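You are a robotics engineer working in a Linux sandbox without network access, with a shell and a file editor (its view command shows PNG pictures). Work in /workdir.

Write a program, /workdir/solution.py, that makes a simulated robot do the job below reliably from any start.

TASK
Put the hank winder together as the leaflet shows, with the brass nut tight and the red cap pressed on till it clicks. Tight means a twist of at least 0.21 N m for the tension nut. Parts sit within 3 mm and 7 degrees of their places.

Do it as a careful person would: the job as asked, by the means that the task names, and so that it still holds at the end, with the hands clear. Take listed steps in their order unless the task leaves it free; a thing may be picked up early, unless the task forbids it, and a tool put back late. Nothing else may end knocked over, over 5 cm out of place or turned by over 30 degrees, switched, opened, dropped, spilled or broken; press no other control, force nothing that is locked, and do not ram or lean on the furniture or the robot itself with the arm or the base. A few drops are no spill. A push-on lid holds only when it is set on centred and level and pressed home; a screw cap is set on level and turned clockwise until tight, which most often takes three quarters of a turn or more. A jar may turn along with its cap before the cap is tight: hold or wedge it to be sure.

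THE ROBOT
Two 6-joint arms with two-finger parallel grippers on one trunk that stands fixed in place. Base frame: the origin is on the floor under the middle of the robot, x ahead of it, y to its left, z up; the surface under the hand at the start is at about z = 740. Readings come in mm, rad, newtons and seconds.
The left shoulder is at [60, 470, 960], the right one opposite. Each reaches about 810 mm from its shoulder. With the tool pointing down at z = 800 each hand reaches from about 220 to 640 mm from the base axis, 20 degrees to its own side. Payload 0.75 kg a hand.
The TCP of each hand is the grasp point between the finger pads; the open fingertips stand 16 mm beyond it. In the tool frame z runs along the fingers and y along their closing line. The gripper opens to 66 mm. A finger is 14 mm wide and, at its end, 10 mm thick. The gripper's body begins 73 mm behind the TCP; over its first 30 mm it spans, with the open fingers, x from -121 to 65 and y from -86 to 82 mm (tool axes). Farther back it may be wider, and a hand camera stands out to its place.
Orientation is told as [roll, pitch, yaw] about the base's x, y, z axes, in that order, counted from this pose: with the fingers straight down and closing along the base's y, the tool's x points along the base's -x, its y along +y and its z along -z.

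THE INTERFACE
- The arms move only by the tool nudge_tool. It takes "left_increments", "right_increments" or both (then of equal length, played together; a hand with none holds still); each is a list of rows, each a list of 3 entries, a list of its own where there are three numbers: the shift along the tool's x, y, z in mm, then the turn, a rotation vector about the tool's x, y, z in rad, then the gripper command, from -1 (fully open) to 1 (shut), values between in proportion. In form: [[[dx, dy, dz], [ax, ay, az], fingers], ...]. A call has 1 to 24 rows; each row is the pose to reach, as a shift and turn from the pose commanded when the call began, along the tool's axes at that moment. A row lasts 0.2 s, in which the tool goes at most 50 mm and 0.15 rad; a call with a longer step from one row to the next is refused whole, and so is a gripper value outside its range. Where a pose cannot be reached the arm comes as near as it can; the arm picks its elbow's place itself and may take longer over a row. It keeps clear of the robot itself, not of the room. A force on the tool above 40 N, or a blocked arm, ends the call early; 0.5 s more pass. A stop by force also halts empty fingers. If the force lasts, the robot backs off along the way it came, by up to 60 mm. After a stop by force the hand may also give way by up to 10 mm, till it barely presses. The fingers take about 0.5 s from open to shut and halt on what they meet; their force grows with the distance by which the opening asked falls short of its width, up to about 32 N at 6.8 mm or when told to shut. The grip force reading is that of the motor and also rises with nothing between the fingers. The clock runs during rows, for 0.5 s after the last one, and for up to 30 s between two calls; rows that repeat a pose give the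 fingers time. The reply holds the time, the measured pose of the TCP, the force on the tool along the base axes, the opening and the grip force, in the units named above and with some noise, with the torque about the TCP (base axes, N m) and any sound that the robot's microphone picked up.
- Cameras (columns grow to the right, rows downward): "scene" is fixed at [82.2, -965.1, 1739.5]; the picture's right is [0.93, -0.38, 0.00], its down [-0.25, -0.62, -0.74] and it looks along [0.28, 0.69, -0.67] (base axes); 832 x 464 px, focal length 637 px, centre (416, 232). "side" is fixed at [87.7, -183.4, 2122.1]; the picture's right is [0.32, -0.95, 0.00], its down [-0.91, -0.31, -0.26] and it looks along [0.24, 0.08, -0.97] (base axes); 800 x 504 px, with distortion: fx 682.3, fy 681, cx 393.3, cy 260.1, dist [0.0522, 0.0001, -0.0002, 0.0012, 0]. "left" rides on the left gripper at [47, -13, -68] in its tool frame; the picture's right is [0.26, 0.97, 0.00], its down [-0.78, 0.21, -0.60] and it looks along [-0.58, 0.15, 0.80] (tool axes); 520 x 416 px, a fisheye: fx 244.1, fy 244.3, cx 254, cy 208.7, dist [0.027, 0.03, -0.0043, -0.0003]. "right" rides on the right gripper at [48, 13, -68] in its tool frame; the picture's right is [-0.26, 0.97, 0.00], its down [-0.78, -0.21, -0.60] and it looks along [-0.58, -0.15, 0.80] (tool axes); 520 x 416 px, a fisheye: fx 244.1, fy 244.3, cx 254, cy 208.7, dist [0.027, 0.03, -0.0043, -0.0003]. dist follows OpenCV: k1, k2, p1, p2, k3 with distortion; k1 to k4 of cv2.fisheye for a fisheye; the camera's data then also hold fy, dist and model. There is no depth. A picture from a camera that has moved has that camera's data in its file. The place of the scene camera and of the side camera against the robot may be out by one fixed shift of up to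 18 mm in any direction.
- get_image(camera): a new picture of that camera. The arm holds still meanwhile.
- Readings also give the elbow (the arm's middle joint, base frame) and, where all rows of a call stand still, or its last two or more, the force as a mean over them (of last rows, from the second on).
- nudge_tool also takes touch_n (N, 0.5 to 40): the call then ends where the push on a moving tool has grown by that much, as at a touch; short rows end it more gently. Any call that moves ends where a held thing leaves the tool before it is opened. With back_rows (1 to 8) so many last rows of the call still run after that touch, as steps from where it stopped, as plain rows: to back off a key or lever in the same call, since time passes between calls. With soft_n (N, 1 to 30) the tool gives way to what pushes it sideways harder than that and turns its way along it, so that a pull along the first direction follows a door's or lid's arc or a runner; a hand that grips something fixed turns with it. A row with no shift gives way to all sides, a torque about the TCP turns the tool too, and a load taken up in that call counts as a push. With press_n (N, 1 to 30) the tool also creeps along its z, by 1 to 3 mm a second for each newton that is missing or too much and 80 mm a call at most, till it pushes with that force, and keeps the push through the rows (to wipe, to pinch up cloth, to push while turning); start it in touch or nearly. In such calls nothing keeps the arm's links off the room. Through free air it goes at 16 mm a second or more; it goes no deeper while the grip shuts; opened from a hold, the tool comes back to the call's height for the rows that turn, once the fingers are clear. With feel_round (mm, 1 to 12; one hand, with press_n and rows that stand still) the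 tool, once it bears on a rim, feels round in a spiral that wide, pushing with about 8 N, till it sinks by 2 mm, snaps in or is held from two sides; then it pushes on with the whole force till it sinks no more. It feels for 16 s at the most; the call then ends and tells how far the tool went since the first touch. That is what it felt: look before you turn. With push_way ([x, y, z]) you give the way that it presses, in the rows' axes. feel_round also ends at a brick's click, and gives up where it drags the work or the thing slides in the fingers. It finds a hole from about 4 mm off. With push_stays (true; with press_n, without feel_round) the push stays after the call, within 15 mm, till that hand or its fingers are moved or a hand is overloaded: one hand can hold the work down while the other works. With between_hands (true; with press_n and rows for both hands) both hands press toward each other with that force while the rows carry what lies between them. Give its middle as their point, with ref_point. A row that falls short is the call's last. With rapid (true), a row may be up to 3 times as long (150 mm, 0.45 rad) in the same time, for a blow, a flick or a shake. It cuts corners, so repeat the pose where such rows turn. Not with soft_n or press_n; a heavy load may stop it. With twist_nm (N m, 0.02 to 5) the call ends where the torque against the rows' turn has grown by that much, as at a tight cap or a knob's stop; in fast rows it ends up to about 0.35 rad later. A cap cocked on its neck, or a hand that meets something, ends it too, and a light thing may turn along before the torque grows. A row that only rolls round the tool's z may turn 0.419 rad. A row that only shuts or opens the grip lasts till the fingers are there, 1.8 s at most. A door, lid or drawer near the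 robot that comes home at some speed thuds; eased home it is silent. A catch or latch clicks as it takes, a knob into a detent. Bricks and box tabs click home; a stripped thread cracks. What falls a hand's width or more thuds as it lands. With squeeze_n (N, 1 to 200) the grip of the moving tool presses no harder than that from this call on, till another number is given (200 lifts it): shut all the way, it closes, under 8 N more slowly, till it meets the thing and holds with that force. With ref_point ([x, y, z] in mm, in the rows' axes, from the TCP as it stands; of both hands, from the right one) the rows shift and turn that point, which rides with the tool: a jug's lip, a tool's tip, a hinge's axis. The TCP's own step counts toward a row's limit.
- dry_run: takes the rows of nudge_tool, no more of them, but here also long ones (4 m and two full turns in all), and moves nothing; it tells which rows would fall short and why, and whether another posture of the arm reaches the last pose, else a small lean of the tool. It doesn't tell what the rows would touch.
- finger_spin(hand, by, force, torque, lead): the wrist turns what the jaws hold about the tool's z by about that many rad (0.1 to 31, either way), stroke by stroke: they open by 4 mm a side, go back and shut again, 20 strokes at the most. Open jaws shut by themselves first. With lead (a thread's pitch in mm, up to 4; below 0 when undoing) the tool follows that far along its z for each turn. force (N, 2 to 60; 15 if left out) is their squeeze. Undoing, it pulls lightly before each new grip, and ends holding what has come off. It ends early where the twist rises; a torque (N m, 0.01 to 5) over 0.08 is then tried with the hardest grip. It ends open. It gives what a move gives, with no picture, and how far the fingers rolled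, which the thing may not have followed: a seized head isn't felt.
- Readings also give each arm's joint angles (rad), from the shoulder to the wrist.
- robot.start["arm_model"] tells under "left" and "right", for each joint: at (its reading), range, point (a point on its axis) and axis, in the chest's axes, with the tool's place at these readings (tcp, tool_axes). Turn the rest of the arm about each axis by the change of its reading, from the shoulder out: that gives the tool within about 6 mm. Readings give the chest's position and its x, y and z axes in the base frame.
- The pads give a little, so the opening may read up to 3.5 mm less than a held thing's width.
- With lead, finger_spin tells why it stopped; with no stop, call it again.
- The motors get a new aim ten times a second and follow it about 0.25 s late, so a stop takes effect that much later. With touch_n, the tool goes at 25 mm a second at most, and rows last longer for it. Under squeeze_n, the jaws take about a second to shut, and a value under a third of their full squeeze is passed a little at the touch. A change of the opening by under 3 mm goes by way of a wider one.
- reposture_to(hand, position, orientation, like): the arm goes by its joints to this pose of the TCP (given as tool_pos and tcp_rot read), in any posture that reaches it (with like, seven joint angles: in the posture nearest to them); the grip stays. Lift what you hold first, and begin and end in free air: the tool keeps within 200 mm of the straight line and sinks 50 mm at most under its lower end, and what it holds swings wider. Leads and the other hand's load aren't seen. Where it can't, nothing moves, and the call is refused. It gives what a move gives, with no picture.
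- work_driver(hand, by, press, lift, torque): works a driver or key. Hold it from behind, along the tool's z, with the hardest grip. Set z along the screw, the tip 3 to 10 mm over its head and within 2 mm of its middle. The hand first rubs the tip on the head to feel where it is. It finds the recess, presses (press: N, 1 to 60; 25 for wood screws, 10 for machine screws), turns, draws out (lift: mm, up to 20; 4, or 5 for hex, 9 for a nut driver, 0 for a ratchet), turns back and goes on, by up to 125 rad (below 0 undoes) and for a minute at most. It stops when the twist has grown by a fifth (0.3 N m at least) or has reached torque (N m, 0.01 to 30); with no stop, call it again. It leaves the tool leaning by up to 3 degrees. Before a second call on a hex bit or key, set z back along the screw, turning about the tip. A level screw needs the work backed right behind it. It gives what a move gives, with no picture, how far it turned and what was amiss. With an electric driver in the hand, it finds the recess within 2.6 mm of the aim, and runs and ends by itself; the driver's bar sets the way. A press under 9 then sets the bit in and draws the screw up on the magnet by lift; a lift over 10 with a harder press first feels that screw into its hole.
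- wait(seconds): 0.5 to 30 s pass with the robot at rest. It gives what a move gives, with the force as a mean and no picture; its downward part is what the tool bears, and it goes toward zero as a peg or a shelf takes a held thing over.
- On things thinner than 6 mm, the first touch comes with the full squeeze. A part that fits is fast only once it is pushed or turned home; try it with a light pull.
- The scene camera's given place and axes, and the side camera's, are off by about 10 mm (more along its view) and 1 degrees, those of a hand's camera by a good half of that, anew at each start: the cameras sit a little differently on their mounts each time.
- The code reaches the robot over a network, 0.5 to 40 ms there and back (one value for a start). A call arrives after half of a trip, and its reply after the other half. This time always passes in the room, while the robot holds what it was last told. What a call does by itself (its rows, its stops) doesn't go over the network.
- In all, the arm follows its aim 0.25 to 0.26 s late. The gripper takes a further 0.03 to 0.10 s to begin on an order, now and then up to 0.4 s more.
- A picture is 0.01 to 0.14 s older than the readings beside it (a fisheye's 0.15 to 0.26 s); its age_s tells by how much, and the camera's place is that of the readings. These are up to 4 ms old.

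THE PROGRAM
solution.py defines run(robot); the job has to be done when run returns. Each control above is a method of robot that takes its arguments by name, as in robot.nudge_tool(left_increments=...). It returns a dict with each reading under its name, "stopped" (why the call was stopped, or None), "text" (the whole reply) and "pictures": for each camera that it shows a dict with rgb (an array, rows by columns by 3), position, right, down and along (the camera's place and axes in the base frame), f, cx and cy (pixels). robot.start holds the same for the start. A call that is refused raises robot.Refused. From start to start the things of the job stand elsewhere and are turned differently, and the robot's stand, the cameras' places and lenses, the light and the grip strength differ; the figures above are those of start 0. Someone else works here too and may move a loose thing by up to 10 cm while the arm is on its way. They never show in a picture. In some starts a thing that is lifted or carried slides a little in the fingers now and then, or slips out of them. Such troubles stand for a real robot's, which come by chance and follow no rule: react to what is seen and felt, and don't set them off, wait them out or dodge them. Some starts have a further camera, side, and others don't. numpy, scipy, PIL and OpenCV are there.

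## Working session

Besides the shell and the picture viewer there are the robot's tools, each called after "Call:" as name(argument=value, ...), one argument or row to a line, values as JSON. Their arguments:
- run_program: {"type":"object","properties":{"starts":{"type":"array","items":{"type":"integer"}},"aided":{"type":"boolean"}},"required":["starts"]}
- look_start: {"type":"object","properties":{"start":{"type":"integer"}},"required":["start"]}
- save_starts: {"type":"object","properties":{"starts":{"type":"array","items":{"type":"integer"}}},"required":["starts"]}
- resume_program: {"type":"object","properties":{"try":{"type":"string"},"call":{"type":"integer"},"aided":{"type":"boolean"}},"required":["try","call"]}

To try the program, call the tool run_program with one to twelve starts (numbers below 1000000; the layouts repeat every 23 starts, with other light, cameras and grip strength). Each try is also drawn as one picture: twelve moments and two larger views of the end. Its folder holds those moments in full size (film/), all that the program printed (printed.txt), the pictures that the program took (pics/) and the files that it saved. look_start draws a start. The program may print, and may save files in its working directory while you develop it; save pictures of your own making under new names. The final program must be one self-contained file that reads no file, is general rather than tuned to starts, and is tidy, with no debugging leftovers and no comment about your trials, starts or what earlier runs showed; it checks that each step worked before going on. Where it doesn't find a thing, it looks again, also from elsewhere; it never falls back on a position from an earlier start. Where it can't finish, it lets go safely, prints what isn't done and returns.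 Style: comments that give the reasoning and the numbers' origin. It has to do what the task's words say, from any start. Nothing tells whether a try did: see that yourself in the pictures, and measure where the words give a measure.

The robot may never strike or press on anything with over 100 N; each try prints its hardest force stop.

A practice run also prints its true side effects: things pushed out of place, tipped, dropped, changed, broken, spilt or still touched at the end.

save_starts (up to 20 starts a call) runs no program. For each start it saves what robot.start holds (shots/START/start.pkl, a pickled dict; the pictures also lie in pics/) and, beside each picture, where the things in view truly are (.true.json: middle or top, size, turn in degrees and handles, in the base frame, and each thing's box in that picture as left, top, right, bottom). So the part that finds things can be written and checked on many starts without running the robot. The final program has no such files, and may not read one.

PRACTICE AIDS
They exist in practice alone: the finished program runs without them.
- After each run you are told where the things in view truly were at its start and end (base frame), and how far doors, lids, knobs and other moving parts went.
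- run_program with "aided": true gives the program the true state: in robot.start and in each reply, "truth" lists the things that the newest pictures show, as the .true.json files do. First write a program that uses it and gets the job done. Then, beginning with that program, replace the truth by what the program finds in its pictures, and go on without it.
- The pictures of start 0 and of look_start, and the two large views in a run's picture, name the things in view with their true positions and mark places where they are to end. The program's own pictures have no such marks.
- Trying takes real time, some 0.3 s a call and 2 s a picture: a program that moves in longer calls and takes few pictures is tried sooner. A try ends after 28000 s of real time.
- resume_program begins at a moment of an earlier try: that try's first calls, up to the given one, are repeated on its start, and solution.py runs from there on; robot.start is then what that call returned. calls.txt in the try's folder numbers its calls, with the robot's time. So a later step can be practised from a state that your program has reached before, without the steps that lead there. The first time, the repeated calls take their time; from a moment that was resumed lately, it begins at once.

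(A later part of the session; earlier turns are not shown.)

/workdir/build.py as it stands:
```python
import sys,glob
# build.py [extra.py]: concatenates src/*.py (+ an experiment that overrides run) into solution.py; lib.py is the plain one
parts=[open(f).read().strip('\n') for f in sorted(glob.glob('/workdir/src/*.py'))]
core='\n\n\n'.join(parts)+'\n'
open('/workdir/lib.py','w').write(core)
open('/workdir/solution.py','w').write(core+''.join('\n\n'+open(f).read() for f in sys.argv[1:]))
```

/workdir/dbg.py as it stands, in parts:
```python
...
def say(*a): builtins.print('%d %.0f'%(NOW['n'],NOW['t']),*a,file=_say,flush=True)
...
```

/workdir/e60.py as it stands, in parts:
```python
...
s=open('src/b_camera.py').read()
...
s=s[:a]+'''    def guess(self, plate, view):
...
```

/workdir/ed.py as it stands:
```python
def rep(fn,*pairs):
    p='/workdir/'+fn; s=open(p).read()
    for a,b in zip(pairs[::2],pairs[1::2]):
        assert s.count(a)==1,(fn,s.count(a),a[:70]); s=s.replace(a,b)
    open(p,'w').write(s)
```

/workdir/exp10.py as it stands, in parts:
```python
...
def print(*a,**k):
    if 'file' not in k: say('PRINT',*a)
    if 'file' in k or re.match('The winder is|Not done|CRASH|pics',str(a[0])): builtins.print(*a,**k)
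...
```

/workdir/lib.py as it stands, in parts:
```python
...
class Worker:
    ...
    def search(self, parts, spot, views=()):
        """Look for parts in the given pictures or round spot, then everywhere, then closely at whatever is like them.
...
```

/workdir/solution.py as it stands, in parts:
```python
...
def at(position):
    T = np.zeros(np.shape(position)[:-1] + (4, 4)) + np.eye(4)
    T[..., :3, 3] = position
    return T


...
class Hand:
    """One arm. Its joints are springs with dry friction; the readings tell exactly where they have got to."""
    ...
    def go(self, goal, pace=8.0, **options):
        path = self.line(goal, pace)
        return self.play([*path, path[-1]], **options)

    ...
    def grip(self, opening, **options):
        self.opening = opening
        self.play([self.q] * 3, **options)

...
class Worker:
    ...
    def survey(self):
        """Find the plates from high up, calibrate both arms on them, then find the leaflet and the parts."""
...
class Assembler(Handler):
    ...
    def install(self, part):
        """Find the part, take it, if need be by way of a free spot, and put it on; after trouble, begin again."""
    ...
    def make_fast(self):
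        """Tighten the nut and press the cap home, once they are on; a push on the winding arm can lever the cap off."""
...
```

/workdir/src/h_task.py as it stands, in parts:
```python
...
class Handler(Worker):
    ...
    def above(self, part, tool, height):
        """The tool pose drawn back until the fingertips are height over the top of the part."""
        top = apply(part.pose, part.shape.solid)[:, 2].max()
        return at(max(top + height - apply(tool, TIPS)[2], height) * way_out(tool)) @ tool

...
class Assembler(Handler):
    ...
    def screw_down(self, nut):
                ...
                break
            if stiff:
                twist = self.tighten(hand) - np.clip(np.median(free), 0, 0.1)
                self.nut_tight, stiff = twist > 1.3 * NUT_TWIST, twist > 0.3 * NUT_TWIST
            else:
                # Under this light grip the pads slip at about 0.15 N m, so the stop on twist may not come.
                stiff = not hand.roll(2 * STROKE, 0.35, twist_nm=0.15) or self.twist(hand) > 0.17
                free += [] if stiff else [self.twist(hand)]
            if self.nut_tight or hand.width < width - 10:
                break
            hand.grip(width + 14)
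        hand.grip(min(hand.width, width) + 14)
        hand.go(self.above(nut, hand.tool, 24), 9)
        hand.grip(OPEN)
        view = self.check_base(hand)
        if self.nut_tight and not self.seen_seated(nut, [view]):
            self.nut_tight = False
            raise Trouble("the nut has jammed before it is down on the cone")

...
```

```bash
cd /workdir && ls runs | tail -30; ls runs/042_start6006; grep -n "" runs/042_start6006/trace.txt | grep -n -i "squeeze_n\|twist" | head -5; cat dbg.py; cat exp10.py; sed -n 300,342p src/h_task.py; sed -n 452,560p src/h_task.py
```

```text
042_start5028
042_start5030
042_start5034
042_start6000
042_start6001
042_start6002
042_start6003
042_start6004
042_start6005
042_start6006
042_start6007
042_start6008
043_start2021
043_start5034
043_start6000
043_start6001
043_start6004
043_start6007
044_start6009
044_start6010
044_start6011
044_start6012
044_start6013
044_start6014
044_start6015
044_start6016
044_start6017
044_start6018
044_start6019
044_start6020
calls.txt
film
film.png
log.pkl
pics
printed.txt
say.txt
solution.py
trace.txt
72:72:92 210.6 r 3 {'squeeze_n': 200} [316.7 -15.8 759.5] F [ -5.6 -10.9   3.6] w 39.7 q [1.03 0.94 1.08 0.09 1.25 0.61] 
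110:110:134 273.2 l 3 {'squeeze_n': 200} [470.8 107.4 779.5] F [-1.9  1.7  6.4] w 55.0 q [ 0.73  0.75  1.4  -0.04  0.75  0.07] 
145:145:176 345.7 r 3 {'squeeze_n': 200} [ 375.  -155.6  772. ] F [-3.6 -5.4  6.3] w 55.0 q [0.78 0.64 1.62 0.03 0.94 0.03] 
186:186:221 408.9 l 3 {'squeeze_n': 200} [614.   66.  765.9] F [-3.9  1.4  4.6] w 33.7 q [ 0.59  1.13  0.78  0.2   0.68 -0.39] 
210:210:249 463.6 l 3 {'squeeze_n': 200} [605.4  87.4 766.8] F [-14.1  10.5   3.6] w 34.6 q [ 0.61  1.15  0.69  0.01  0.9  -0.08] 
import pickle,time,traceback,builtins
np.set_printoptions(precision=1,suppress=True,linewidth=170)
LIMIT=2600; import resource
LOG=[]; CALLS=[]; EXTRA={'calls':CALLS}; NOW={'t':0,'n':0}; JOB=[]
_say=open('say.txt','w'); _tr=open('trace.txt','w')
def say(*a): builtins.print('%d %.0f'%(NOW['n'],NOW['t']),*a,file=_say,flush=True)
def print(*a,**k):
    if 'file' not in k: say('PRINT',*a)
    if 'file' in k or re.match('The winder is|Not done|CRASH|pics',str(a[0])): builtins.print(*a,**k)
_look=Hand.look
def look(self):
    v=_look(self); d={k:getattr(v,k) for k in('q','width','focal','centre','dist','read_mount','white')}; d.update(png=cv2.imencode('.jpg',v.raw,[cv2.IMWRITE_JPEG_QUALITY,99,cv2.IMWRITE_JPEG_SAMPLING_FACTOR,cv2.IMWRITE_JPEG_SAMPLING_FACTOR_444])[1],side=self.side,tag=EXTRA.get('tag',''),truth=self.reading.get('truth'),time=self.reading['time'],state=self.calibration.state.copy(),load=self.load and (self.load.part.shape.name,self.load.tool,self.load.pose),call=NOW['n'],parts=[(p.pose,p.fitted) for p in JOB[0].room.parts]); v.n=len(LOG); v.log=d; LOG.append(d); return v
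Hand.look=look
def save(job): r=job.room; EXTRA['room']=(r.leaflet,r.near_edge,r.left_edge); pickle.dump((LOG,job.calibration.state,EXTRA),open('log.pkl','wb'))
def deg(a): return np.round(np.degrees(a),1)
def desc(T,shape): return '%s %s tilt %.0f'%(shape.name,apply(T,shape.middle).round(1),np.degrees(angle(axis_of(T),Z))) if T is not None else shape.name+' NONE'
class Spy:
    def __init__(s,r): s.r=r; s.start=r.start; s.Refused=r.Refused
    def __getattr__(s,name):
        def call(**k):
            o=getattr(s.r,name)(**k); NOW['n']+=1
            if name=='get_image':
                if 'heard' in o.get('text',''): say('! image heard')
                return o
            if o['time']>LIMIT: raise SystemError('time limit')
            NOW['t']=o['time']; side=k.get('hand') or ('left' if 'left_increments' in k else 'right')
            rows=k.get(side+'_increments',[]); extra=[l for l in o['text'].split('\n') if not re.match(r'(left_|right_|time|chest|\w+ joints allow|stops so far)',l)]
            print(NOW['n'],'%.1f'%o['time'],side[0],len(rows),{a:b for a,b in k.items() if 'incr' not in a} or '',np.array(o[side+'_tool_pos']),'F',np.array(o[side+'_ft_force']),'w',o[side+'_width'],'q',np.array2string(np.array(o[side+'_joint angles'])[[0,1,3,4,5,6]],precision=2),' '.join(extra)[:300],file=_tr,flush=True)
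            if o['stopped'] or 'heard' in o['text'] or 'out of reach' in o['text']: say('!',side[0],re.sub(r'stopped in row|\(\w+ hand\)|\(the readings.*?\)|; the commanded.*?one','',' '.join(extra))[:120])
            return o
        return call
def wrap(cls,name,after=None,before=None):
    f=getattr(cls,name)
    def g(self,*a,**k):
        b=before(self,*a,**k) if before else None; n=NOW['n']; r=f(self,*a,**k)
        if after: after(self,r,b,NOW['n']-n,*a,**k)
        return r
    setattr(cls,name,g)
F=lambda h:np.array(h.reading[h.side+'_ft_force'])
wrap(Worker,'__init__',lambda s,*a:JOB.append(s))
wrap(Worker,'survey',lambda s,*a:say('survey',len(LOG),'leaflet',s.room.leaflet is not None and place_of(s.room.leaflet),'missing',[p.shape.name for p in s.room.parts if p.pose is None]))
wrap(Worker,'search',lambda s,r,b,n,parts,*a:n and say('search',len(LOG),[desc(p.pose,p.shape) for p in parts]))
wrap(Worker,'find_plate',lambda s,r,*a:say('plate',r.n,s.calibration.state[30:]))
wrap(Worker,'follow_base',lambda s,*a:say('plates',s.calibration.state[30:]))
wrap(Worker,'look_at_base',lambda s,r,b,*a:(BASE not in r.edges or norm(s.calibration.state[33:35]-b[33:35])>1) and say('base',r.n,BASE in r.edges,(s.calibration.state-b)[33:]*(1,1,57.3)),lambda s,*a:s.calibration.state.copy())
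wrap(Handler,'take',lambda s,r,b,n,p,m:say('took w',m.hand.width),lambda s,p,m:say('MOVE',len(LOG)-1,desc(p.pose,p.shape),m.hand.side[0],'lean %.0f z %.0f'%(np.degrees(np.arctan2(-m.grasp.tool[0,2]-m.grasp.tool[1,2],-m.grasp.tool[2,2])),apply(m.grasp.tool,BITE)[2]),'cost %.1f'%m.cost,'final' if m.seat.final else 'relay tilt %.0f'%np.degrees(angle(axis_of(m.seat.pose),Z))))
wrap(Handler,'draw_in',lambda s,r,b,n,h:say(' in',n,(place_of(h.tool)-b[0]).round(),'from edge %.0f %.0f'%(b[1][0]-s.room.near_edge,s.room.left_edge-b[1][1]),'cpu %.1f'%(time.process_time()-b[2])),lambda s,h:(place_of(h.tool),apply(h.tool@h.load.pose,h.load.part.shape.middle),time.process_time()))
wrap(Handler,'drag',lambda s,r,*a:say('DRAG',r))
wrap(Handler,'straddle',lambda s,r,b,n,p,m:say(' miss',m.hand.miss(m.tool,BITE)))
def _m(s,r,b,n,l,v):
    v.log['seen']=r; v.log['by']=_caller()
    if r is None: return say(' inhand',v.n,'NONE')
    d=r@inv(l.pose); e=place_of(v.tool@r-s.seat_of(l.part).pose); say(' inhand',v.n,apply(d,BITE)-BITE,'tilt',deg(turn_of(d)[1]),'err %s'%e if norm(e)<15 else '')
wrap(Handler,'measure',_m)
import inspect as _i
def _caller(): return _i.currentframe().f_back.f_back.f_back.f_code.co_name
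wrap(Hand,'lower',lambda h,r,b,n,g,p,step,*a:_caller()!='straddle' and say('  lower',_caller(),step,'from',b,'to',h.miss(g,p),'F %.0f'%F(h)[2]),lambda h,g,p,*a:h.miss(g,p))
wrap(Assembler,'seen_seated',lambda s,r,b,n,p,v:say('SEEN' if r else 'NOT SEEN',p.shape.name,v[0].n,'+%d'%n if n else ''))
wrap(Assembler,'enter',lambda s,r,b,n,h,*a:say(' enter',r is not None,'calls',n,'fr',h.friction))
wrap(Assembler,'seated',lambda s,r,b,n,p,T:_caller()=='insert' and say(' held',len(LOG)-1,place_of(T-s.seat_of(p).pose),'' if r else 'DOUBT'))
wrap(Assembler,'search_winder',lambda s,r,b,n,p:say('on winder',len(LOG),desc(p.pose,p.shape)))
wrap(Assembler,'press_with_fingertips',lambda s,*a:say('FINGERTIPS',s.cap_holds))
TW=[]
wrap(Assembler,'twist',lambda s,r,*a:TW.append(round(r*100)))
wrap(Assembler,'screw_down',lambda s,*a:(say('screw',s.nut_tight,TW),TW.clear()))
wrap(Assembler,'tighten',lambda s,r,b,n,h:TW.append('=%.2f w %.1f %.1f'%(r,b,h.width)),lambda s,h:(TW.append('T'),h.width)[1])
wrap(Assembler,'press',lambda s,r,b,n,h,t,p:say(' press',n,s.cap_holds,h.miss(t,p)))
wrap(Assembler,'straighten',lambda s,*a:say('STRAIGHTENED'))
wrap(Handler,'follow_arm',lambda s,r,*a:say(' arm' if r else ' ARM UNSEEN',deg(turn_of(inv(s.seat_of(s.part(ARM)).pose)@s.part(ARM).pose)[2]),place_of(inv(s.seat_of(s.part(ARM)).pose)@s.part(ARM).pose)))
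_run=run
def run(robot):
    try: _run(Spy(robot))
    except Exception: say(traceback.format_exc()); print('CRASH')
    finally:
        save(JOB[0]); print('pics',len(LOG),'cpu %.0f'%time.process_time(),'mem',resource.getrusage(0).ru_maxrss//1024,'fitted',sum(p.fitted for p in JOB[0].room.parts))
import pickle,time,traceback,builtins
np.set_printoptions(precision=1,suppress=True,linewidth=170)
LIMIT=2600; import resource
LOG=[]; CALLS=[]; EXTRA={'calls':CALLS}; NOW={'t':0,'n':0}; JOB=[]
_say=open('say.txt','w'); _tr=open('trace.txt','w')
def say(*a): builtins.print('%d %.0f'%(NOW['n'],NOW['t']),*a,file=_say,flush=True)
def print(*a,**k):
    if 'file' not in k: say('PRINT',*a)
    if 'file' in k or re.match('The winder is|Not done|CRASH|pics',str(a[0])): builtins.print(*a,**k)
_look=Hand.look
def look(self):
    v=_look(self); d={k:getattr(v,k) for k in('q','width','focal','centre','dist','read_mount','white')}; d.update(png=cv2.imencode('.jpg',v.raw,[cv2.IMWRITE_JPEG_QUALITY,99,cv2.IMWRITE_JPEG_SAMPLING_FACTOR,cv2.IMWRITE_JPEG_SAMPLING_FACTOR_444])[1],side=self.side,tag=EXTRA.get('tag',''),truth=self.reading.get('truth'),time=self.reading['time'],state=self.calibration.state.copy(),load=self.load and (self.load.part.shape.name,self.load.tool,self.load.pose),call=NOW['n'],parts=[(p.pose,p.fitted) for p in JOB[0].room.parts]); v.n=len(LOG); v.log=d; LOG.append(d); return v
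Hand.look=look
def save(job): r=job.room; EXTRA['room']=(r.leaflet,r.near_edge,r.left_edge); pickle.dump((LOG,job.calibration.state,EXTRA),open('log.pkl','wb'))
def deg(a): return np.round(np.degrees(a),1)
def desc(T,shape): return '%s %s tilt %.0f'%(shape.name,apply(T,shape.middle).round(1),np.degrees(angle(axis_of(T),Z))) if T is not None else shape.name+' NONE'
class Spy:
    def __init__(s,r): s.r=r; s.start=r.start; s.Refused=r.Refused
    def __getattr__(s,name):
        def call(**k):
            o=getattr(s.r,name)(**k); NOW['n']+=1
            if name=='get_image':
                if 'heard' in o.get('text',''): say('! image heard')
                return o
            if o['time']>LIMIT: raise SystemError('time limit')
            NOW['t']=o['time']; side=k.get('hand') or ('left' if 'left_increments' in k else 'right')
            rows=k.get(side+'_increments',[]); extra=[l for l in o['text'].split('\n') if not re.match(r'(left_|right_|time|chest|\w+ joints allow|stops so far)',l)]
            print(NOW['n'],'%.1f'%o['time'],side[0],len(rows),{a:b for a,b in k.items() if 'incr' not in a} or '',np.array(o[side+'_tool_pos']),'F',np.array(o[side+'_ft_force']),'w',o[side+'_width'],'q',np.array2string(np.array(o[side+'_joint angles'])[[0,1,3,4,5,6]],precision=2),' '.join(extra)[:300],file=_tr,flush=True)
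            if o['stopped'] or 'heard' in o['text'] or 'out of reach' in o['text']: say('!',side[0],re.sub(r'stopped in row|\(\w+ hand\)|\(the readings.*?\)|; the commanded.*?one','',' '.join(extra))[:120])
            return o
        return call
def wrap(cls,name,after=None,before=None):
    f=getattr(cls,name)
    def g(self,*a,**k):
        b=before(self,*a,**k) if before else None; n=NOW['n']; r=f(self,*a,**k)
        if after: after(self,r,b,NOW['n']-n,*a,**k)
        return r
    setattr(cls,name,g)
F=lambda h:np.array(h.reading[h.side+'_ft_force'])
wrap(Worker,'__init__',lambda s,*a:JOB.append(s))
wrap(Worker,'survey',lambda s,*a:say('survey',len(LOG),'leaflet',s.room.leaflet is not None and place_of(s.room.leaflet),'missing',[p.shape.name for p in s.room.parts if p.pose is None]))
wrap(Worker,'search',lambda s,r,b,n,parts,*a:n and say('search',len(LOG),[desc(p.pose,p.shape) for p in parts]))
wrap(Worker,'find_plate',lambda s,r,*a:say('plate',r.n,s.calibration.state[30:]))
wrap(Worker,'follow_base',lambda s,*a:say('plates',s.calibration.state[30:]))
wrap(Worker,'look_at_base',lambda s,r,b,*a:(BASE not in r.edges or norm(s.calibration.state[33:35]-b[33:35])>1) and say('base',r.n,BASE in r.edges,(s.calibration.state-b)[33:]*(1,1,57.3)),lambda s,*a:s.calibration.state.copy())
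wrap(Handler,'take',lambda s,r,b,n,p,m:say('took w',m.hand.width),lambda s,p,m:say('MOVE',len(LOG)-1,desc(p.pose,p.shape),m.hand.side[0],'lean %.0f z %.0f'%(np.degrees(np.arctan2(-m.grasp.tool[0,2]-m.grasp.tool[1,2],-m.grasp.tool[2,2])),apply(m.grasp.tool,BITE)[2]),'cost %.1f'%m.cost,'final' if m.seat.final else 'relay tilt %.0f'%np.degrees(angle(axis_of(m.seat.pose),Z))))
wrap(Handler,'draw_in',lambda s,r,b,n,h:say(' in',n,(place_of(h.tool)-b[0]).round(),'from edge %.0f %.0f'%(b[1][0]-s.room.near_edge,s.room.left_edge-b[1][1]),'cpu %.1f'%(time.process_time()-b[2])),lambda s,h:(place_of(h.tool),apply(h.tool@h.load.pose,h.load.part.shape.middle),time.process_time()))
wrap(Handler,'drag',lambda s,r,*a:say('DRAG',r))
wrap(Handler,'straddle',lambda s,r,b,n,p,m:say(' miss',m.hand.miss(m.tool,BITE)))
def _m(s,r,b,n,l,v):
    v.log['seen']=r; v.log['by']=_caller()
    if r is None: return say(' inhand',v.n,'NONE')
    d=r@inv(l.pose); e=place_of(v.tool@r-s.seat_of(l.part).pose); say(' inhand',v.n,apply(d,BITE)-BITE,'tilt',deg(turn_of(d)[1]),'err %s'%e if norm(e)<15 else '')
wrap(Handler,'measure',_m)
import inspect as _i
def _caller(): return _i.currentframe().f_back.f_back.f_back.f_code.co_name
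wrap(Hand,'lower',lambda h,r,b,n,g,p,step,*a:_caller()!='straddle' and say('  lower',_caller(),step,'from',b,'to',h.miss(g,p),'F %.0f'%F(h)[2]),lambda h,g,p,*a:h.miss(g,p))
wrap(Assembler,'seen_seated',lambda s,r,b,n,p,v:say('SEEN' if r else 'NOT SEEN',p.shape.name,v[0].n,'+%d'%n if n else ''))
wrap(Assembler,'enter',lambda s,r,b,n,h,*a:say(' enter',r is not None,'calls',n,'fr',h.friction))
wrap(Assembler,'seated',lambda s,r,b,n,p,T:_caller()=='insert' and say(' held',len(LOG)-1,place_of(T-s.seat_of(p).pose),'' if r else 'DOUBT'))
wrap(Assembler,'search_winder',lambda s,r,b,n,p:say('on winder',len(LOG),desc(p.pose,p.shape)))
wrap(Assembler,'press_with_fingertips',lambda s,*a:say('FINGERTIPS',s.cap_holds))
TW=[]
wrap(Assembler,'twist',lambda s,r,*a:TW.append(round(r*100)))
wrap(Assembler,'screw_down',lambda s,*a:(say('screw',s.nut_tight,TW),TW.clear()))
wrap(Assembler,'tighten',lambda s,r,b,n,h:TW.append('=%.2f w %.1f %.1f'%(r,b,h.width)),lambda s,h:(TW.append('T'),h.width)[1])
wrap(Assembler,'press',lambda s,r,b,n,h,t,p:say(' press',n,s.cap_holds,h.miss(t,p)))
wrap(Assembler,'straighten',lambda s,*a:say('STRAIGHTENED'))
wrap(Handler,'follow_arm',lambda s,r,*a:say(' arm' if r else ' ARM UNSEEN',deg(turn_of(inv(s.seat_of(s.part(ARM)).pose)@s.part(ARM).pose)[2]),place_of(inv(s.seat_of(s.part(ARM)).pose)@s.part(ARM).pose)))
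_run=run
def run(robot):
    try: _run(Spy(robot))
    except Exception: say(traceback.format_exc()); print('CRASH')
    finally:
        save(JOB[0]); print('pics',len(LOG),'cpu %.0f'%time.process_time(),'mem',resource.getrusage(0).ru_maxrss//1024,'fitted',sum(p.fitted for p in JOB[0].room.parts))

_go=Hand.go; ST={'n':0}
def go(h,goal,pace=8.0,**k):
    if pace==7 and not k and h.load and h.load.part.shape is GUIDE and ST['n']==0:
        ST['n']=1; s=h.tool; kind=int(abs(h.robot.start['left_tool_pos'][0])*10)%4
        c=apply(s,BITE); y=s[:3,1]; x=np.cross(y,Z); ax,a=((y,9),(y,-9),(x,6),(Z,10))[kind]
        tw=at(c)@about(ax,a*DEG)@at(-c); _go(h,tw@s,7,pressing=True)
        r=_go(h,at(30*Z)@tw@s,7); say('CANTED',kind,h.miss(s,BITE)); return r
    return _go(h,goal,pace,**k)
Hand.go=go
def assemble(s):
    s.survey(); s.install(s.part(GUIDE)); s.follow_base()
Assembler.assemble=assemble
            tool = self.enter(hand, target @ load.tool, seat.depth, offsets)
            if tool is not None:
                mouth = place_of(load.pose)
                if seat.depth > 25 and hand.lower(at(7 * Z) @ tool, mouth, 12) < 7:
                    hand.steer(at(4 * Z) @ tool, mouth, True)
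                hand.lower(tool, mouth, 3)
                if load.part.shape is CAP:
                    self.press(hand, tool, mouth)
                    if self.cap_holds:
                        return
                seen = self.measure(load, self.look_at_base(hand, 1.5))
                load.pose = load.pose if seen is None else seen
                if self.seated(load.part, hand.tool @ load.pose):
                    return
            hand.go(at(15 * Z) @ hand.tool, 5)
            self.calibration.loosen(BASE, 2)
        raise Trouble("it does not go on")

    @property
    def cap_holds(self):
        """It snaps as it goes home, and pops if it comes off again."""
        return [sound for sound in self.sounds if sound in ("snap", "click", "pop")][-1:] in (["snap"], ["click"])

    def press(self, hand, tool, point):
        """Push harder and harder until the cap is heard; that takes about 10 N, and 14 mm make up to 30 N."""
        for depth in np.arange(2, 15, 2):
            if self.cap_holds or not hand.steer(at(-depth * Z) @ tool, point, True, pressing=True):
                break
        hand.play([hand.q] * 2, pressing=True)

    def press_with_fingertips(self, cap):
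        hand = self.right
        tools = self.seat_of(cap).poses @ at(CAP.height * Z) @ POINTING_DOWN @ at(-TIPS)
        tool = tools[Space(self.room, cap).costs(hand, tools, 0).argmin()]
        self.travel(hand, at(30 * Z) @ tool)
        hand.grip(0, squeeze_n=10)
        hand.settle(at(8 * Z) @ tool, TIPS, 1)
        hand.lower(tool, TIPS, 3)
        self.press(hand, tool, TIPS)
        hand.go(at(30 * Z) @ tool)
        hand.grip(OPEN)

    def screw_down(self, nut):
                    continue
                if move is None:
                    moving, places = self.in_the_way(part)
                    move = self.approach(moving, places)
                if move is None:
                    raise Trouble(f"the {moving.shape.name} is in its way")
                self.take(moving, move)
                if not move.seat.final:
                    self.set_down(move.hand, move.seat)
                    continue
                self.fit_on(move.hand)
                return
            except Trouble as trouble:
                print(f"The {part.shape.name}: {trouble}.")
                for hand in self.hands:
                    self.put_aside(hand)
                self.follow_base()
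        else:
            raise Trouble(f"the {part.shape.name} could not be put on")
        raise Trouble(f"the {part.shape.name} could not be found")

    def make_fast(self):
        """Tighten the nut and press the cap home, once they are on; a push on the winding arm can lever the cap off."""
        for _ in range(3):
            try:
                if self.part(NUT).fitted and not self.nut_tight:
                    self.screw_down(self.part(NUT))
                if self.part(CAP).fitted and not self.cap_holds:
                    self.press_with_fingertips(self.part(CAP))
            except Trouble as trouble:
                print(f"Making the nut and the cap fast: {trouble}.")

    def arm_turn(self):
        """How far the fitted winding arm is turned out of line with the base."""
        seat = self.seat_of(self.part(ARM)).pose
        return turn_of(inv(seat) @ self.part(ARM).pose)[2]

    def straighten(self):
        """Shut the fingers on an end of the winding arm where that should be, which turns it into line.

        The open fingers take in 10 degrees at a time. What one go has missed by, the next one allows for.
        """
        arm, bias = self.part(ARM), 0
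        grasps = [[Grasp(ARM, (x, 9, OPEN, 0, 0), lean * DEG) for lean in (0, 15, -15)] for x in (70, -70)]
        for _ in range(12):
            aim = np.clip(0, self.arm_turn() - 10 * DEG, self.arm_turn() + 10 * DEG)
            moves = self.planner(arm).picks(self.seat_of(arm).pose @ about(Z, aim - bias), grasps)
            if abs(self.arm_turn()) < ARM_PLAY or not moves:
                break
            hand, tool = moves[0].hand, moves[0].tool
            self.travel(hand, self.lookout(arm, tool))
            self.straddle(arm, moves[0])
            hand.settle(tool, BITE, 0.3)
            for force in (12, 20):  # the fingers may halt at the first touch
                hand.grip(0, squeeze_n=force)
            hand.grip(OPEN)
            hand.go(at(75 * Z) @ tool)
            if not self.follow_arm([self.check_base(hand)]):
                break
            bias += 0.6 * np.clip(self.arm_turn() - aim, -2 * DEG, 2 * DEG) * (aim == 0)

    def inspect(self):
        """Look at the whole winder from two sides and put right what has shifted. False if it has to look again."""
        self.calibration.loosen(BASE, 2)
        views = self.look_round(apply(self.room.base, np.array([0, -10, 800.0])), 130)
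        self.room.map_fixtures()
        arm_seen = self.follow_arm(views)
        # The nut and the cap keep the parts under them in place.
        outermost = [part for part in self.room.parts if part.shape in (GUIDE, CAP, PEG)]
        missing = [part for part in outermost if not self.seen_seated(part, views)]
        for part in missing:
            part.lose(part.middle)
        if missing or not arm_seen:
            return False
        if abs(self.arm_turn()) > ARM_PLAY + 0.3 * DEG:  # two looks differ by about that much
            self.straighten()
            return False
        return True

    def assemble(self):
        self.survey()
        for _ in range(4):
            for part in self.room.parts:
                if not part.fitted:
                    self.install(part)
                    self.make_fast()
            if self.inspect():
                break
            self.make_fast()
        else:
            raise Trouble("the last check of the winder keeps failing")
        if not self.nut_tight or not self.cap_holds:
            raise Trouble("the cap has not clicked" if self.nut_tight else "the nut has not come tight")


def run(robot):
    job = Assembler(robot)
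    try:
        job.assemble()
        print("The winder is put together.")
    except Trouble as trouble:
        missing = [part.shape.name for part in job.room.parts if not part.fitted]
        print(f"Not done: {trouble}. Not on the winder: {', '.join(missing) or 'nothing'}.")
    for hand in job.hands:
        try:
            job.put_aside(hand)
            job.rest(hand)
        except Trouble as trouble:
            print(f"The {hand.side} hand is not back at rest: {trouble}.")
```

```bash
cd /workdir && awk '/squeeze_n.: 9/{f=1} f{print; n++} n>62{exit}' runs/042_start6006/trace.txt | cut -c1-150; grep -n "screw" runs/042_start6006/say.txt | cut -c1-400
```

```text
376 650.9 r 3 {'squeeze_n': 9} [ 465.1 -108.9  836.6] F [11.2 10.1  6.6] w 31.0 q [ 0.72  0.85  0.98  0.03  1.37 -2.69] 
377 656.2 r 16 {'twist_nm': 0.15} [ 462.7 -109.1  835.6] F [-9.9 -7.   1. ] w 30.9 q [0.72 0.85 0.98 0.04 1.38 2.69] 
378 657.3 r 3  [ 463.6 -108.9  835.1] F [-5.3 -4.4  0.4] w 45.9 q [0.72 0.85 0.98 0.04 1.37 2.69] 
379 660.9 r 14  [ 463.2 -109.8  834.4] F [-6.3 -5.7  1.3] w 45.9 q [ 0.72  0.85  0.98  0.04  1.37 -2.7 ] 
380 661.8 r 2  [ 462.9 -108.   834.6] F [-0.6 -1.1  3. ] w 45.9 q [ 0.72  0.85  0.98  0.03  1.37 -2.69] 
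381 664.1 r 3 {'squeeze_n': 9} [ 464.3 -108.9  834.6] F [-11.3 -12.9   0.5] w 30.5 q [ 0.72  0.85  0.98  0.03  1.37 -2.69] 
382 668.4 r 16 {'twist_nm': 0.15} [ 463.3 -108.8  834. ] F [-1.5 -1.7  3.8] w 30.4 q [0.72 0.85 0.98 0.03 1.37 2.7 ] 
383 669.5 r 3  [ 463.5 -108.3  833.9] F [2.  2.4 2.3] w 46.4 q [0.72 0.85 0.98 0.03 1.37 2.71] 
384 672.9 r 14  [ 462.5 -108.   833.8] F [2.6 2.5 2. ] w 46.4 q [ 0.72  0.85  0.98  0.04  1.37 -2.69] 
385 674.0 r 3 {'squeeze_n': 9} [ 463.3 -108.8  833.7] F [-4.8 -5.9  1. ] w 31.8 q [ 0.72  0.85  0.98  0.04  1.37 -2.7 ] 
386 680.9 r 16 {'twist_nm': 0.15} [ 462.7 -109.4  834.3] F [-4.6 -5.   0.5] w 30.5 q [0.72 0.85 0.98 0.03 1.38 2.69] 
387 682.0 r 3  [ 462.4 -109.   834.2] F [-10.8 -10.   -0.5] w 46.5 q [0.72 0.85 0.98 0.04 1.38 2.69] 
388 685.4 r 14  [ 461.4 -108.2  833.8] F [7.3 7.  2.8] w 46.5 q [ 0.72  0.85  0.98  0.04  1.38 -2.69] 
389 686.3 r 2  [ 462.2 -107.7  833.4] F [-5.5 -4.6  1.8] w 46.5 q [ 0.72  0.85  0.98  0.04  1.37 -2.7 ] 
390 687.3 r 2  [ 463.4 -108.8  833.3] F [ 0.5 -0.1  2.6] w 46.5 q [ 0.72  0.85  0.98  0.03  1.37 -2.69] 
391 689.6 r 3 {'squeeze_n': 9} [ 464.2 -109.   833.2] F [10.3  8.8  4.5] w 31.1 q [ 0.72  0.85  0.98  0.03  1.37 -2.69] 
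392 695.3 r 16 {'twist_nm': 0.15} [ 462.7 -109.7  834.2] F [1.  2.2 4.2] w 30.2 q [0.72 0.85 0.98 0.03 1.38 2.7 ] 
393 696.5 r 3  [ 463.2 -109.2  834. ] F [-7.  -5.7  0. ] w 46.6 q [0.72 0.85 0.98 0.03 1.37 2.71] 
394 699.8 r 14  [ 463.1 -109.9  832.8] F [4.1 3.4 2.3] w 46.6 q [ 0.72  0.85  0.99  0.03  1.37 -2.69] 
395 700.8 r 2  [ 462.8 -108.1  833. ] F [3.3 2.8 2.9] w 46.6 q [ 0.72  0.85  0.99  0.04  1.36 -2.69] 
396 702.7 r 3 {'squeeze_n': 9} [ 463.  -108.5  831. ] F [8.8 5.7 2.4] w 34.0 q [ 0.72  0.85  0.99  0.04  1.35 -2.69] 
397 706.4 r 16 {'twist_nm': 0.15} [ 462.9 -108.5  831.5] F [-0.1 -1.8  1.9] w 34.0 q [0.72 0.85 0.99 0.03 1.36 2.7 ] 
398 707.6 r 3  [ 462.4 -108.1  831.4] F [2.  0.6 1.9] w 46.5 q [0.72 0.85 0.99 0.04 1.36 2.71] 
399 710.9 r 14  [ 462.2 -107.3  831.5] F [-5.3 -4.1 -0.1] w 46.5 q [ 0.72  0.85  0.99  0.04  1.36 -2.69] 
400 711.9 r 2  [ 462.5 -107.8  831.5] F [-7.2 -6.6 -0.4] w 46.5 q [ 0.72  0.85  0.99  0.04  1.36 -2.7 ] 
401 712.8 r 2  [ 463.6 -109.2  831.5] F [-4.2 -3.3  0.1] w 46.5 q [ 0.72  0.85  0.99  0.04  1.36 -2.69] 
402 713.7 r 2  [ 462.  -108.   831.7] F [6.2 5.  2.6] w 46.5 q [ 0.72  0.85  0.99  0.03  1.36 -2.69] 
403 714.7 r 2  [ 463.  -107.7  831.3] F [1.9 2.8 1.1] w 46.5 q [ 0.72  0.85  0.99  0.04  1.36 -2.69] 
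404 715.6 r 2  [ 463.5 -108.8  831.3] F [-1.7 -0.7 -0.7] w 46.5 q [ 0.72  0.85  0.99  0.03  1.36 -2.69] 
405 718.0 r 3 {'squeeze_n': 9} [ 463.6 -109.2  831.1] F [-2.2 -1.2  0.5] w 34.3 q [ 0.72  0.85  0.99  0.03  1.36 -2.69] 
406 721.7 r 16 {'twist_nm': 0.15} [ 462.7 -109.4  830.5] F [-3.7 -2.7 -1.2] w 34.3 q [0.72 0.85 0.99 0.03 1.36 2.7 ] 
407 722.8 r 3  [ 462.7 -109.5  830.3] F [8.5 8.1 1.7] w 46.5 q [0.72 0.85 0.99 0.03 1.36 2.71] 
408 726.2 r 14  [ 463.2 -110.5  831.2] F [-0.3 -0.5  0.9] w 46.5 q [ 0.72  0.85  0.99  0.03  1.37 -2.69] 
409 727.1 r 2  [ 461.9 -109.2  831.3] F [-5.2 -6.4  1.7] w 46.5 q [ 0.72  0.85  0.99  0.03  1.37 -2.69] 
410 728.1 r 2  [ 464.3 -107.3  831.2] F [6.5 6.1 2.2] w 46.5 q [ 0.72  0.85  0.99  0.04  1.35 -2.69] 
411 729.0 r 2  [ 462.7 -109.1  831.2] F [-3.4 -3.5 -0.9] w 46.5 q [ 0.72  0.85  0.99  0.03  1.36 -2.69] 
412 730.0 r 2  [ 462.6 -108.7  831.1] F [ 1.6 -0.3  1.6] w 46.5 q [ 0.72  0.85  0.99  0.03  1.36 -2.69] 
413 732.1 r 3 {'squeeze_n': 9} [ 463.  -108.7  829.4] F [15.9 13.1  4.2] w 34.5 q [ 0.72  0.85  1.    0.03  1.35 -2.69] 
414 736.2 r 16 {'twist_nm': 0.15} [ 462.4 -108.6  829.7] F [-12.4 -11.9  -0.6] w 34.5 q [0.72 0.85 0.99 0.04 1.36 2.69] 
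415 737.4 r 3  [ 462.4 -108.7  829.7] F [2.8 3.1 0.1] w 46.8 q [0.72 0.85 0.99 0.04 1.36 2.7 ] 
416 740.7 r 14  [ 462.1 -108.3  831. ] F [-7.4 -5.7 -1.1] w 46.8 q [ 0.72  0.86  0.99  0.04  1.36 -2.69] 
417 741.7 r 2  [ 462.  -108.2  830.9] F [-0.9 -0.7 -0.3] w 46.8 q [ 0.72  0.86  0.99  0.04  1.36 -2.69] 
418 742.6 r 2  [ 461.7 -108.5  829.7] F [-0.2  0.1  0.4] w 46.8 q [ 0.72  0.86  0.99  0.04  1.36 -2.69] 
419 743.6 r 2  [ 462.5 -108.9  829.7] F [-11.5  -9.2  -1.2] w 46.8 q [ 0.72  0.86  0.99  0.04  1.36 -2.69] 
420 744.5 r 2  [ 464.  -109.3  829.7] F [-3.8 -3.9  0.3] w 46.8 q [ 0.72  0.86  0.99  0.03  1.35 -2.68] 
421 745.5 r 2  [ 462.5 -108.6  829.8] F [-8.5 -7.3 -1.9] w 46.8 q [ 0.72  0.86  0.99  0.04  1.36 -2.69] 
422 747.4 r 3 {'squeeze_n': 9} [ 462.8 -108.9  829.8] F [3.  0.6 1.1] w 35.1 q [ 0.72  0.86  0.99  0.03  1.36 -2.69] 
423 751.1 r 16 {'twist_nm': 0.15} [ 462.8 -108.5  829.6] F [-4.3 -3.6  0.8] w 35.1 q [0.72 0.86 0.99 0.04 1.36 2.69] 
424 752.3 r 3  [ 462.7 -108.4  829.6] F [-0.2 -2.   1.1] w 46.3 q [0.72 0.86 0.99 0.04 1.36 2.7 ] 
425 755.6 r 14  [ 462.5 -107.8  829.2] F [10.8  8.7  1.7] w 46.3 q [ 0.72  0.86  1.    0.04  1.35 -2.7 ] 
426 756.5 r 2  [ 462.5 -107.8  828.8] F [ 4.   2.9 -0.2] w 46.3 q [ 0.72  0.86  1.    0.04  1.35 -2.7 ] 
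427 757.5 r 2  [ 462.5 -107.7  828.9] F [-4.1 -3.5 -0.9] w 46.3 q [ 0.72  0.86  1.    0.04  1.35 -2.7 ] 
428 758.4 r 2  [ 462.8 -109.   829.1] F [-11.9 -10.9  -0.6] w 46.3 q [ 0.72  0.86  0.99  0.03  1.35 -2.69] 
429 760.4 r 3 {'squeeze_n': 9} [ 462.9 -108.8  829.3] F [-7.7 -7.8 -1.4] w 35.3 q [ 0.72  0.86  0.99  0.03  1.35 -2.69] 
430 764.1 r 16 {'twist_nm': 0.15} [ 463.5 -109.   830.8] F [-0.8 -1.2  1.4] w 35.3 q [0.72 0.86 0.99 0.03 1.36 2.7 ] 
431 765.2 r 3  [ 463.5 -109.   830.6] F [9.5 8.6 2. ] w 46.4 q [0.72 0.86 0.99 0.03 1.36 2.7 ] 
432 768.6 r 14  [ 463.8 -109.2  830.6] F [-1.2 -1.2 -0.4] w 46.4 q [ 0.72  0.86  0.99  0.03  1.36 -2.69] 
433 769.5 r 2  [ 462.9 -108.2  830.7] F [-3.7 -2.5 -0.6] w 46.4 q [ 0.72  0.86  0.99  0.03  1.36 -2.7 ] 
434 771.5 r 3 {'squeeze_n': 9} [ 463.4 -108.7  831.2] F [-4.9 -4.6 -0.1] w 34.4 q [ 0.72  0.86  0.99  0.03  1.36 -2.7 ] 
435 775.4 r 16 {'twist_nm': 0.15} [ 462.2 -108.9  829.6] F [5.5 4.6 1.9] w 34.4 q [0.72 0.86 0.99 0.03 1.36 2.7 ] 
436 776.7 r 3  [ 462.3 -108.8  829.4] F [5.6 4.8 1.9] w 46.3 q [0.72 0.86 0.99 0.03 1.36 2.7 ] 
437 780.1 r 14  [ 461.7 -109.2  829.5] F [3.2 2.1 0.9] w 46.3 q [ 0.72  0.86  0.99  0.03  1.36 -2.68] 
438 781.0 r 2  [ 462.7 -107.8  829.5] F [-0.1  0.5  1.3] w 46.3 q [ 0.72  0.86  0.99  0.04  1.36 -2.69] 
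80:505 908 screw False [1, 1, 8, 8, 10, 10, 12, 12, -4, -4, 0, 0, 2, 2, -2, -2, 0, 0, 5, 5, 9, 9, 6, 6, 4, 4, -5, -5, 1, 1, 3, 3, 6, 6, 7, 7, 4, 4, 4, 4]
83:565 1005 screw True [8, 8, 6, 6, 1, 1, 'T', -1, 13, 16, 23, 36, 45, 46, 48, '=0.40 w 30.2 29.9']
```

```bash
cd /workdir && for d in runs/042_* runs/034_start3004 runs/031_start129 runs/027_start140 runs/031_start1021; do [ -f $d/trace.txt ] || continue; echo -n "$d: "; grep "squeeze_n': 9" $d/trace.txt | python3 -c "
import sys,re
o=[]
for l in sys.stdin:
    m=re.search(r'\[\s*([-\d.]+)\s+([-\d.]+)\s+([-\d.]+)\s*\] F.* w ([\d.]+)',l)
    o.append('%.0f/%.0f'%(float(m[3])-800,float(m[4])))
print(' '.join(o))"; done
```

```text
runs/042_start5028: 38/31 35/31 32/35 34/31 34/31 33/36 33/32 34/32 32/34 39/31 37/31
runs/042_start5030: 34/31 32/32 32/31 32/31 32/31 32/31 32/32 30/34
runs/042_start5034: 38/30 35/31 33/32 33/32 33/32 33/32 33/32 33/32 33/32
runs/042_start6000: 34/32 34/31 33/31 32/33 33/32 33/31 32/33 33/31
runs/042_start6001: 37/31 35/31 33/31 32/31 32/32 32/31 32/32 32/32
runs/042_start6002: 38/32 35/31 33/32 33/32 32/34 33/32 33/32 33/32 31/35
runs/042_start6003: 36/31 34/30 33/31 33/31 34/32 34/31 34/31 33/31
runs/042_start6004: 38/31 34/31 33/31 32/32 32/32 33/32 32/33 33/32 32/33
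runs/042_start6005: 38/31 34/31 34/32 34/32 34/31 34/31 34/32 34/31 33/33
runs/042_start6006: 37/31 35/30 34/32 33/31 31/34 31/34 29/34 30/35 29/35 31/34 30/35 30/36 29/35 30/34 29/35 28/35 29/34 28/35 29/35 29/35 37/31 35/31 33/32 34/32
runs/042_start6007: 34/31 33/31 33/31 32/32 32/32 33/31 32/32 32/33 32/32
runs/042_start6008: 35/32 33/31 33/31 33/31 32/32 32/32 32/31 32/31
runs/034_start3004: 39/31 34/31 39/31 38/31 28/35 29/35 29/35 34/32 30/35 29/35 28/36 27/35 27/34 31/35 27/35 28/35 28/35 27/36 25/35 29/35 34/32 30/35 42/31
runs/031_start129: 34/32 36/31 34/31 35/31 34/31 33/32 33/33 30/35 30/35 30/35 30/35 30/35 27/35 29/35 26/35 24/35 28/35 26/34 24/35 26/36 36/31
runs/027_start140: 36/31 34/32 34/32 33/33 33/32 33/32 30/35 31/34 30/35 30/35 31/34 29/35 30/35 29/35 29/35 28/35 29/35 29/35 28/36 29/35 38/31 35/31 35/32 35/32
runs/031_start1021: 33/31 27/34 23/35 24/35 25/36 29/35 30/34 31/35 27/35 32/35 31/34 34/31 33/31 30/35 33/31 32/31 32/31 35/31
```

```bash
cd /workdir && grep -n "def above" -A 8 src/*.py; grep -n "NUT_THREAD\|^STROKE\|NUT_TWIST" src/*.py | head; grep -n "^NUT\b\|^CONE\b" -A 3 src/c_parts.py; grep -n "NUT:" -A 2 src/*.py | head -20
for d in runs/042_* runs/041_* runs/040_*; do [ -f $d/trace.txt ] || continue; echo -n "$d: "; grep "twist_nm': 0.15" $d/trace.txt | python3 -c "
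import sys,re
o=[]
for l in sys.stdin:
    m=re.search(r'\[\s*([-\d.]+)\s+([-\d.]+)\s+([-\d.]+)\s*\] F.* w ([\d.]+)',l)
    o.append('%.0f/%.1f'%(float(m[3])-800,float(m[4])))
print(' '.join(o))"; done
```

```text
src/h_task.py:47:    def above(self, part, tool, height):
src/h_task.py-48-        """The tool pose drawn back until the fingertips are height over the top of the part."""
src/h_task.py-49-        top = apply(part.pose, part.shape.solid)[:, 2].max()
src/h_task.py-50-        return at(max(top + height - apply(tool, TIPS)[2], height) * way_out(tool)) @ tool
src/h_task.py-51-
src/h_task.py-52-    def lookout(self, part, tool):
src/h_task.py-53-        """The tool pose drawn back until the part can be seen whole and the open gripper clears its neighbours."""
src/h_task.py-54-        poses = np.array([self.above(part, tool, height) for height in range(24, 90, 6)])
src/h_task.py-55-        gaps = self.room.heights().widened(6).gap(poses, np.vstack([BODY, gripper_fingers(OPEN)]))
src/e_room.py:7:NUT_THREAD = 7.2  # how far above its seat the nut rests on the thread before it is turned
src/h_task.py:17:        z += NUT_THREAD if shape is NUT and not self.nut_tight else 0
src/h_task.py:267:STROKE = 2.7  # how far the wrist rolls to either side
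src/h_task.py:268:NUT_TWIST = 0.21  # N m, as the task asks
src/h_task.py:346:        tools = self.seat_of(nut).poses @ at((17.5 - (not self.nut_tight) * NUT_THREAD) * Z) @ POINTING_DOWN
src/h_task.py:363:                self.nut_tight, stiff = twist > 1.3 * NUT_TWIST, twist > 0.3 * NUT_TWIST
src/h_task.py:391:            if twist > 1.8 * NUT_TWIST or step > 8 and twist < 0.5 * NUT_TWIST or hand.width < width - 1.5:
150:CONE = Shape("cone", 16, [PALE], False).turned((BORE, 0), (18, 0), (18, 9), (10, 16), (BORE, 16))
151:NUT = Shape("nut", 19, [BRASS], False).turned((BORE, 0), (7.6, 0), (7.6, 6), (15.8, 6), (15.8, 18.7), (BORE, 18.7))
152-GUIDE = Shape("line guide", 52, [BRASS], False).boxed(18, 12, 52).ringed(59, 6)
153-BUSH = Shape("bush", 28, [PALE], True, mirror=True).turned((BORE, 0), (13, 0), (13, 28), (BORE, 28))
154-# The winding arm shows its three holes only until the cap and the pegs are on; then it is a plain bar.
src/f_plan.py:10:    NUT: [(0, 11, 32, 0, 0), (0, 13, 32, 0, 0.2), (0, 16, 32, 0, 1)],
src/f_plan.py-11-    GUIDE: [(0, z, width, azimuth, cost) for z, cost in ((30, 0), (38, 0.2), (46, 0.8), (20, 1), (10, 1.5))
src/f_plan.py-12-            for width, azimuth in ((12, 0), (18, 90))],
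runs/042_start5028: 35/31.2 34/31.2 30/34.9 34/30.4 34/30.1 33/35.8 34/30.6 35/30.3 35/30.7 37/30.3 36/31.2
runs/042_start5030: 33/30.7 32/30.6 33/30.4 32/30.1 33/30.4 33/30.7 33/30.3 32/31.4
runs/042_start5034: 37/30.3 34/30.4 34/30.3 34/30.3 34/30.2 34/30.3 34/30.4 34/31.4 34/30.8
runs/042_start6000: 34/30.4 34/30.1 34/30.4 34/31.2 34/30.4 34/30.3 34/30.4 34/31.2
runs/042_start6001: 36/30.3 34/31.2 33/31.6 32/30.8 33/30.7 33/30.5 33/30.3 33/30.6
runs/042_start6002: 37/30.4 34/30.6 34/30.7 34/30.5 34/30.3 34/30.3 34/30.8 34/31.6 34/30.2
runs/042_start6003: 36/31.2 34/30.6 34/30.7 34/30.4 34/30.4 34/30.6 34/30.7 34/30.4
runs/042_start6004: 36/31.0 34/30.4 34/30.4 34/30.7 34/30.0 34/30.3 34/30.6 34/31.2 33/30.2
runs/042_start6005: 37/30.5 35/30.4 35/30.7 34/30.7 35/30.4 34/30.2 35/30.4 35/31.7 34/31.2
runs/042_start6006: 36/30.9 34/30.4 34/30.5 34/30.2 32/34.0 30/34.3 30/34.5 30/35.1 31/35.3 30/34.4 29/34.4 29/35.5 29/35.1 30/34.3 29/35.2 29/34.8 28/34.2 30/35.0 28/35.4 28/34.4 36/30.6 35/30.5 34/30.4 34/30.4
runs/042_start6007: 33/30.5 33/31.3 33/31.2 33/31.2 34/30.4 33/30.5 33/30.7 34/31.4 33/31.5
runs/042_start6008: 34/31.4 33/30.3 33/30.2 33/30.3 33/30.7 33/30.4 33/30.1 33/31.4
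```

```bash
cd /workdir && python - <<'E'
from ed import rep
rep('src/h_task.py', """            if self.nut_tight or hand.width < width - 10:
                break
            hand.grip(width + 14)
""", """            if self.nut_tight or hand.width < width - 10:
                break
            # The shoulder creeps down as the wrist rolls, till the fingertips shut on the cone, which is 4 mm wider.
            on_cone = hand.width > width + 1
            hand.grip(width + 14)
            if on_cone:
                stiff = False
                hand.go(self.above(nut, hand.tool, 24), 9)
""")
E
sed -n 342,383p src/h_task.py; python build.py && diff solution.py bak/solution_044.py; awk 'length>120' solution.py | wc -l; python -m pyflakes solution.py 2>/dev/null | head
```

```text
    def screw_down(self, nut):
        """Turn the nut clockwise stroke by stroke; it runs freely for some six turns of 1.25 mm."""
        hand, (_, _, width, _, _) = self.right, HOLDS[NUT][0]
        # At this height the fingertips stay 6 mm clear of the cone, and the nut's rim is on the broad part of the pads.
        tools = self.seat_of(nut).poses @ at((17.5 - (not self.nut_tight) * NUT_THREAD) * Z) @ POINTING_DOWN
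        tool = tools[abs(hand.joints_for(tools)[:, 5] + STROKE - 0.2).argmin()]
        self.travel(hand, self.above(nut, tool, 24))
        self.look_at_base(hand, 0.7)
        centre = np.r_[place_of(self.seat_of(nut).pose)[:2], tool[2, 3]]
        hand.opening = width + 14
        free, stiff = [0.05], False  # the twists of free strokes; the wrist's own friction reads as about that much
        for _ in range(20):
            # Once the nut stops, the pads roll along it and take the hand up to 10 mm aside; so it centres anew.
            hand.settle(frame(hand.tool[:3, 0], -Z, centre), 11 * Z, 1.5)
            hand.roll(-STROKE - hand.q[5], 0.4)
            hand.settle(frame(hand.tool[:3, 0], -Z, centre), 11 * Z, 0.7)
            hand.grip(0, squeeze_n=200 if stiff else 9)
            if abs(hand.width - width) > 4:
                break
            if stiff:
                twist = self.tighten(hand) - np.clip(np.median(free), 0, 0.1)
                self.nut_tight, stiff = twist > 1.3 * NUT_TWIST, twist > 0.3 * NUT_TWIST
            else:
                # Under this light grip the pads slip at about 0.15 N m, so the stop on twist may not come.
                stiff = not hand.roll(2 * STROKE, 0.35, twist_nm=0.15) or self.twist(hand) > 0.17
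                free += [] if stiff else [self.twist(hand)]
            if self.nut_tight or hand.width < width - 10:
                break
            # The shoulder creeps down as the wrist rolls, till the fingertips shut on the cone, which is 4 mm wider.
            on_cone = hand.width > width + 1
            hand.grip(width + 14)
            if on_cone:
                stiff = False
                hand.go(self.above(nut, hand.tool, 24), 9)
        hand.grip(min(hand.width, width) + 14)
        hand.go(self.above(nut, hand.tool, 24), 9)
        hand.grip(OPEN)
        view = self.check_base(hand)
        if self.nut_tight and not self.seen_seated(nut, [view]):
            self.nut_tight = False
            raise Trouble("the nut has jammed before it is down on the cone")

2239,2240d2238
<             # The shoulder creeps down as the wrist rolls, till the fingertips shut on the cone, which is 4 mm wider.
<             on_cone = hand.width > width + 1
2242,2244d2239
<             if on_cone:
<                 stiff = False
<                 hand.go(self.above(nut, hand.tool, 24), 9)
0
```

```bash
cd /workdir && cp dbg.py exp11.py && cat >> exp11.py <<'E'

_settle=Hand.settle; ST={'n':0}
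def settle(h,goal,point,tol):
    if tol==0.7 and _i.currentframe().f_back.f_code.co_name=='screw_down':
        ST['n']+=1
        if ST['n'] in (3,8,11): goal=at(-8*Z)@goal; say('LOW',ST['n'])
    return _settle(h,goal,point,tol)
Hand.settle=settle
def assemble(s):
    s.survey()
    for part in s.room.parts[:4]:
        s.install(part); s.make_fast()
    say('TIGHT',s.nut_tight)
Assembler.assemble=assemble
E
python build.py exp11.py && python -c "import ast;ast.parse(open('solution.py').read())"
```

```text
(no output)
```

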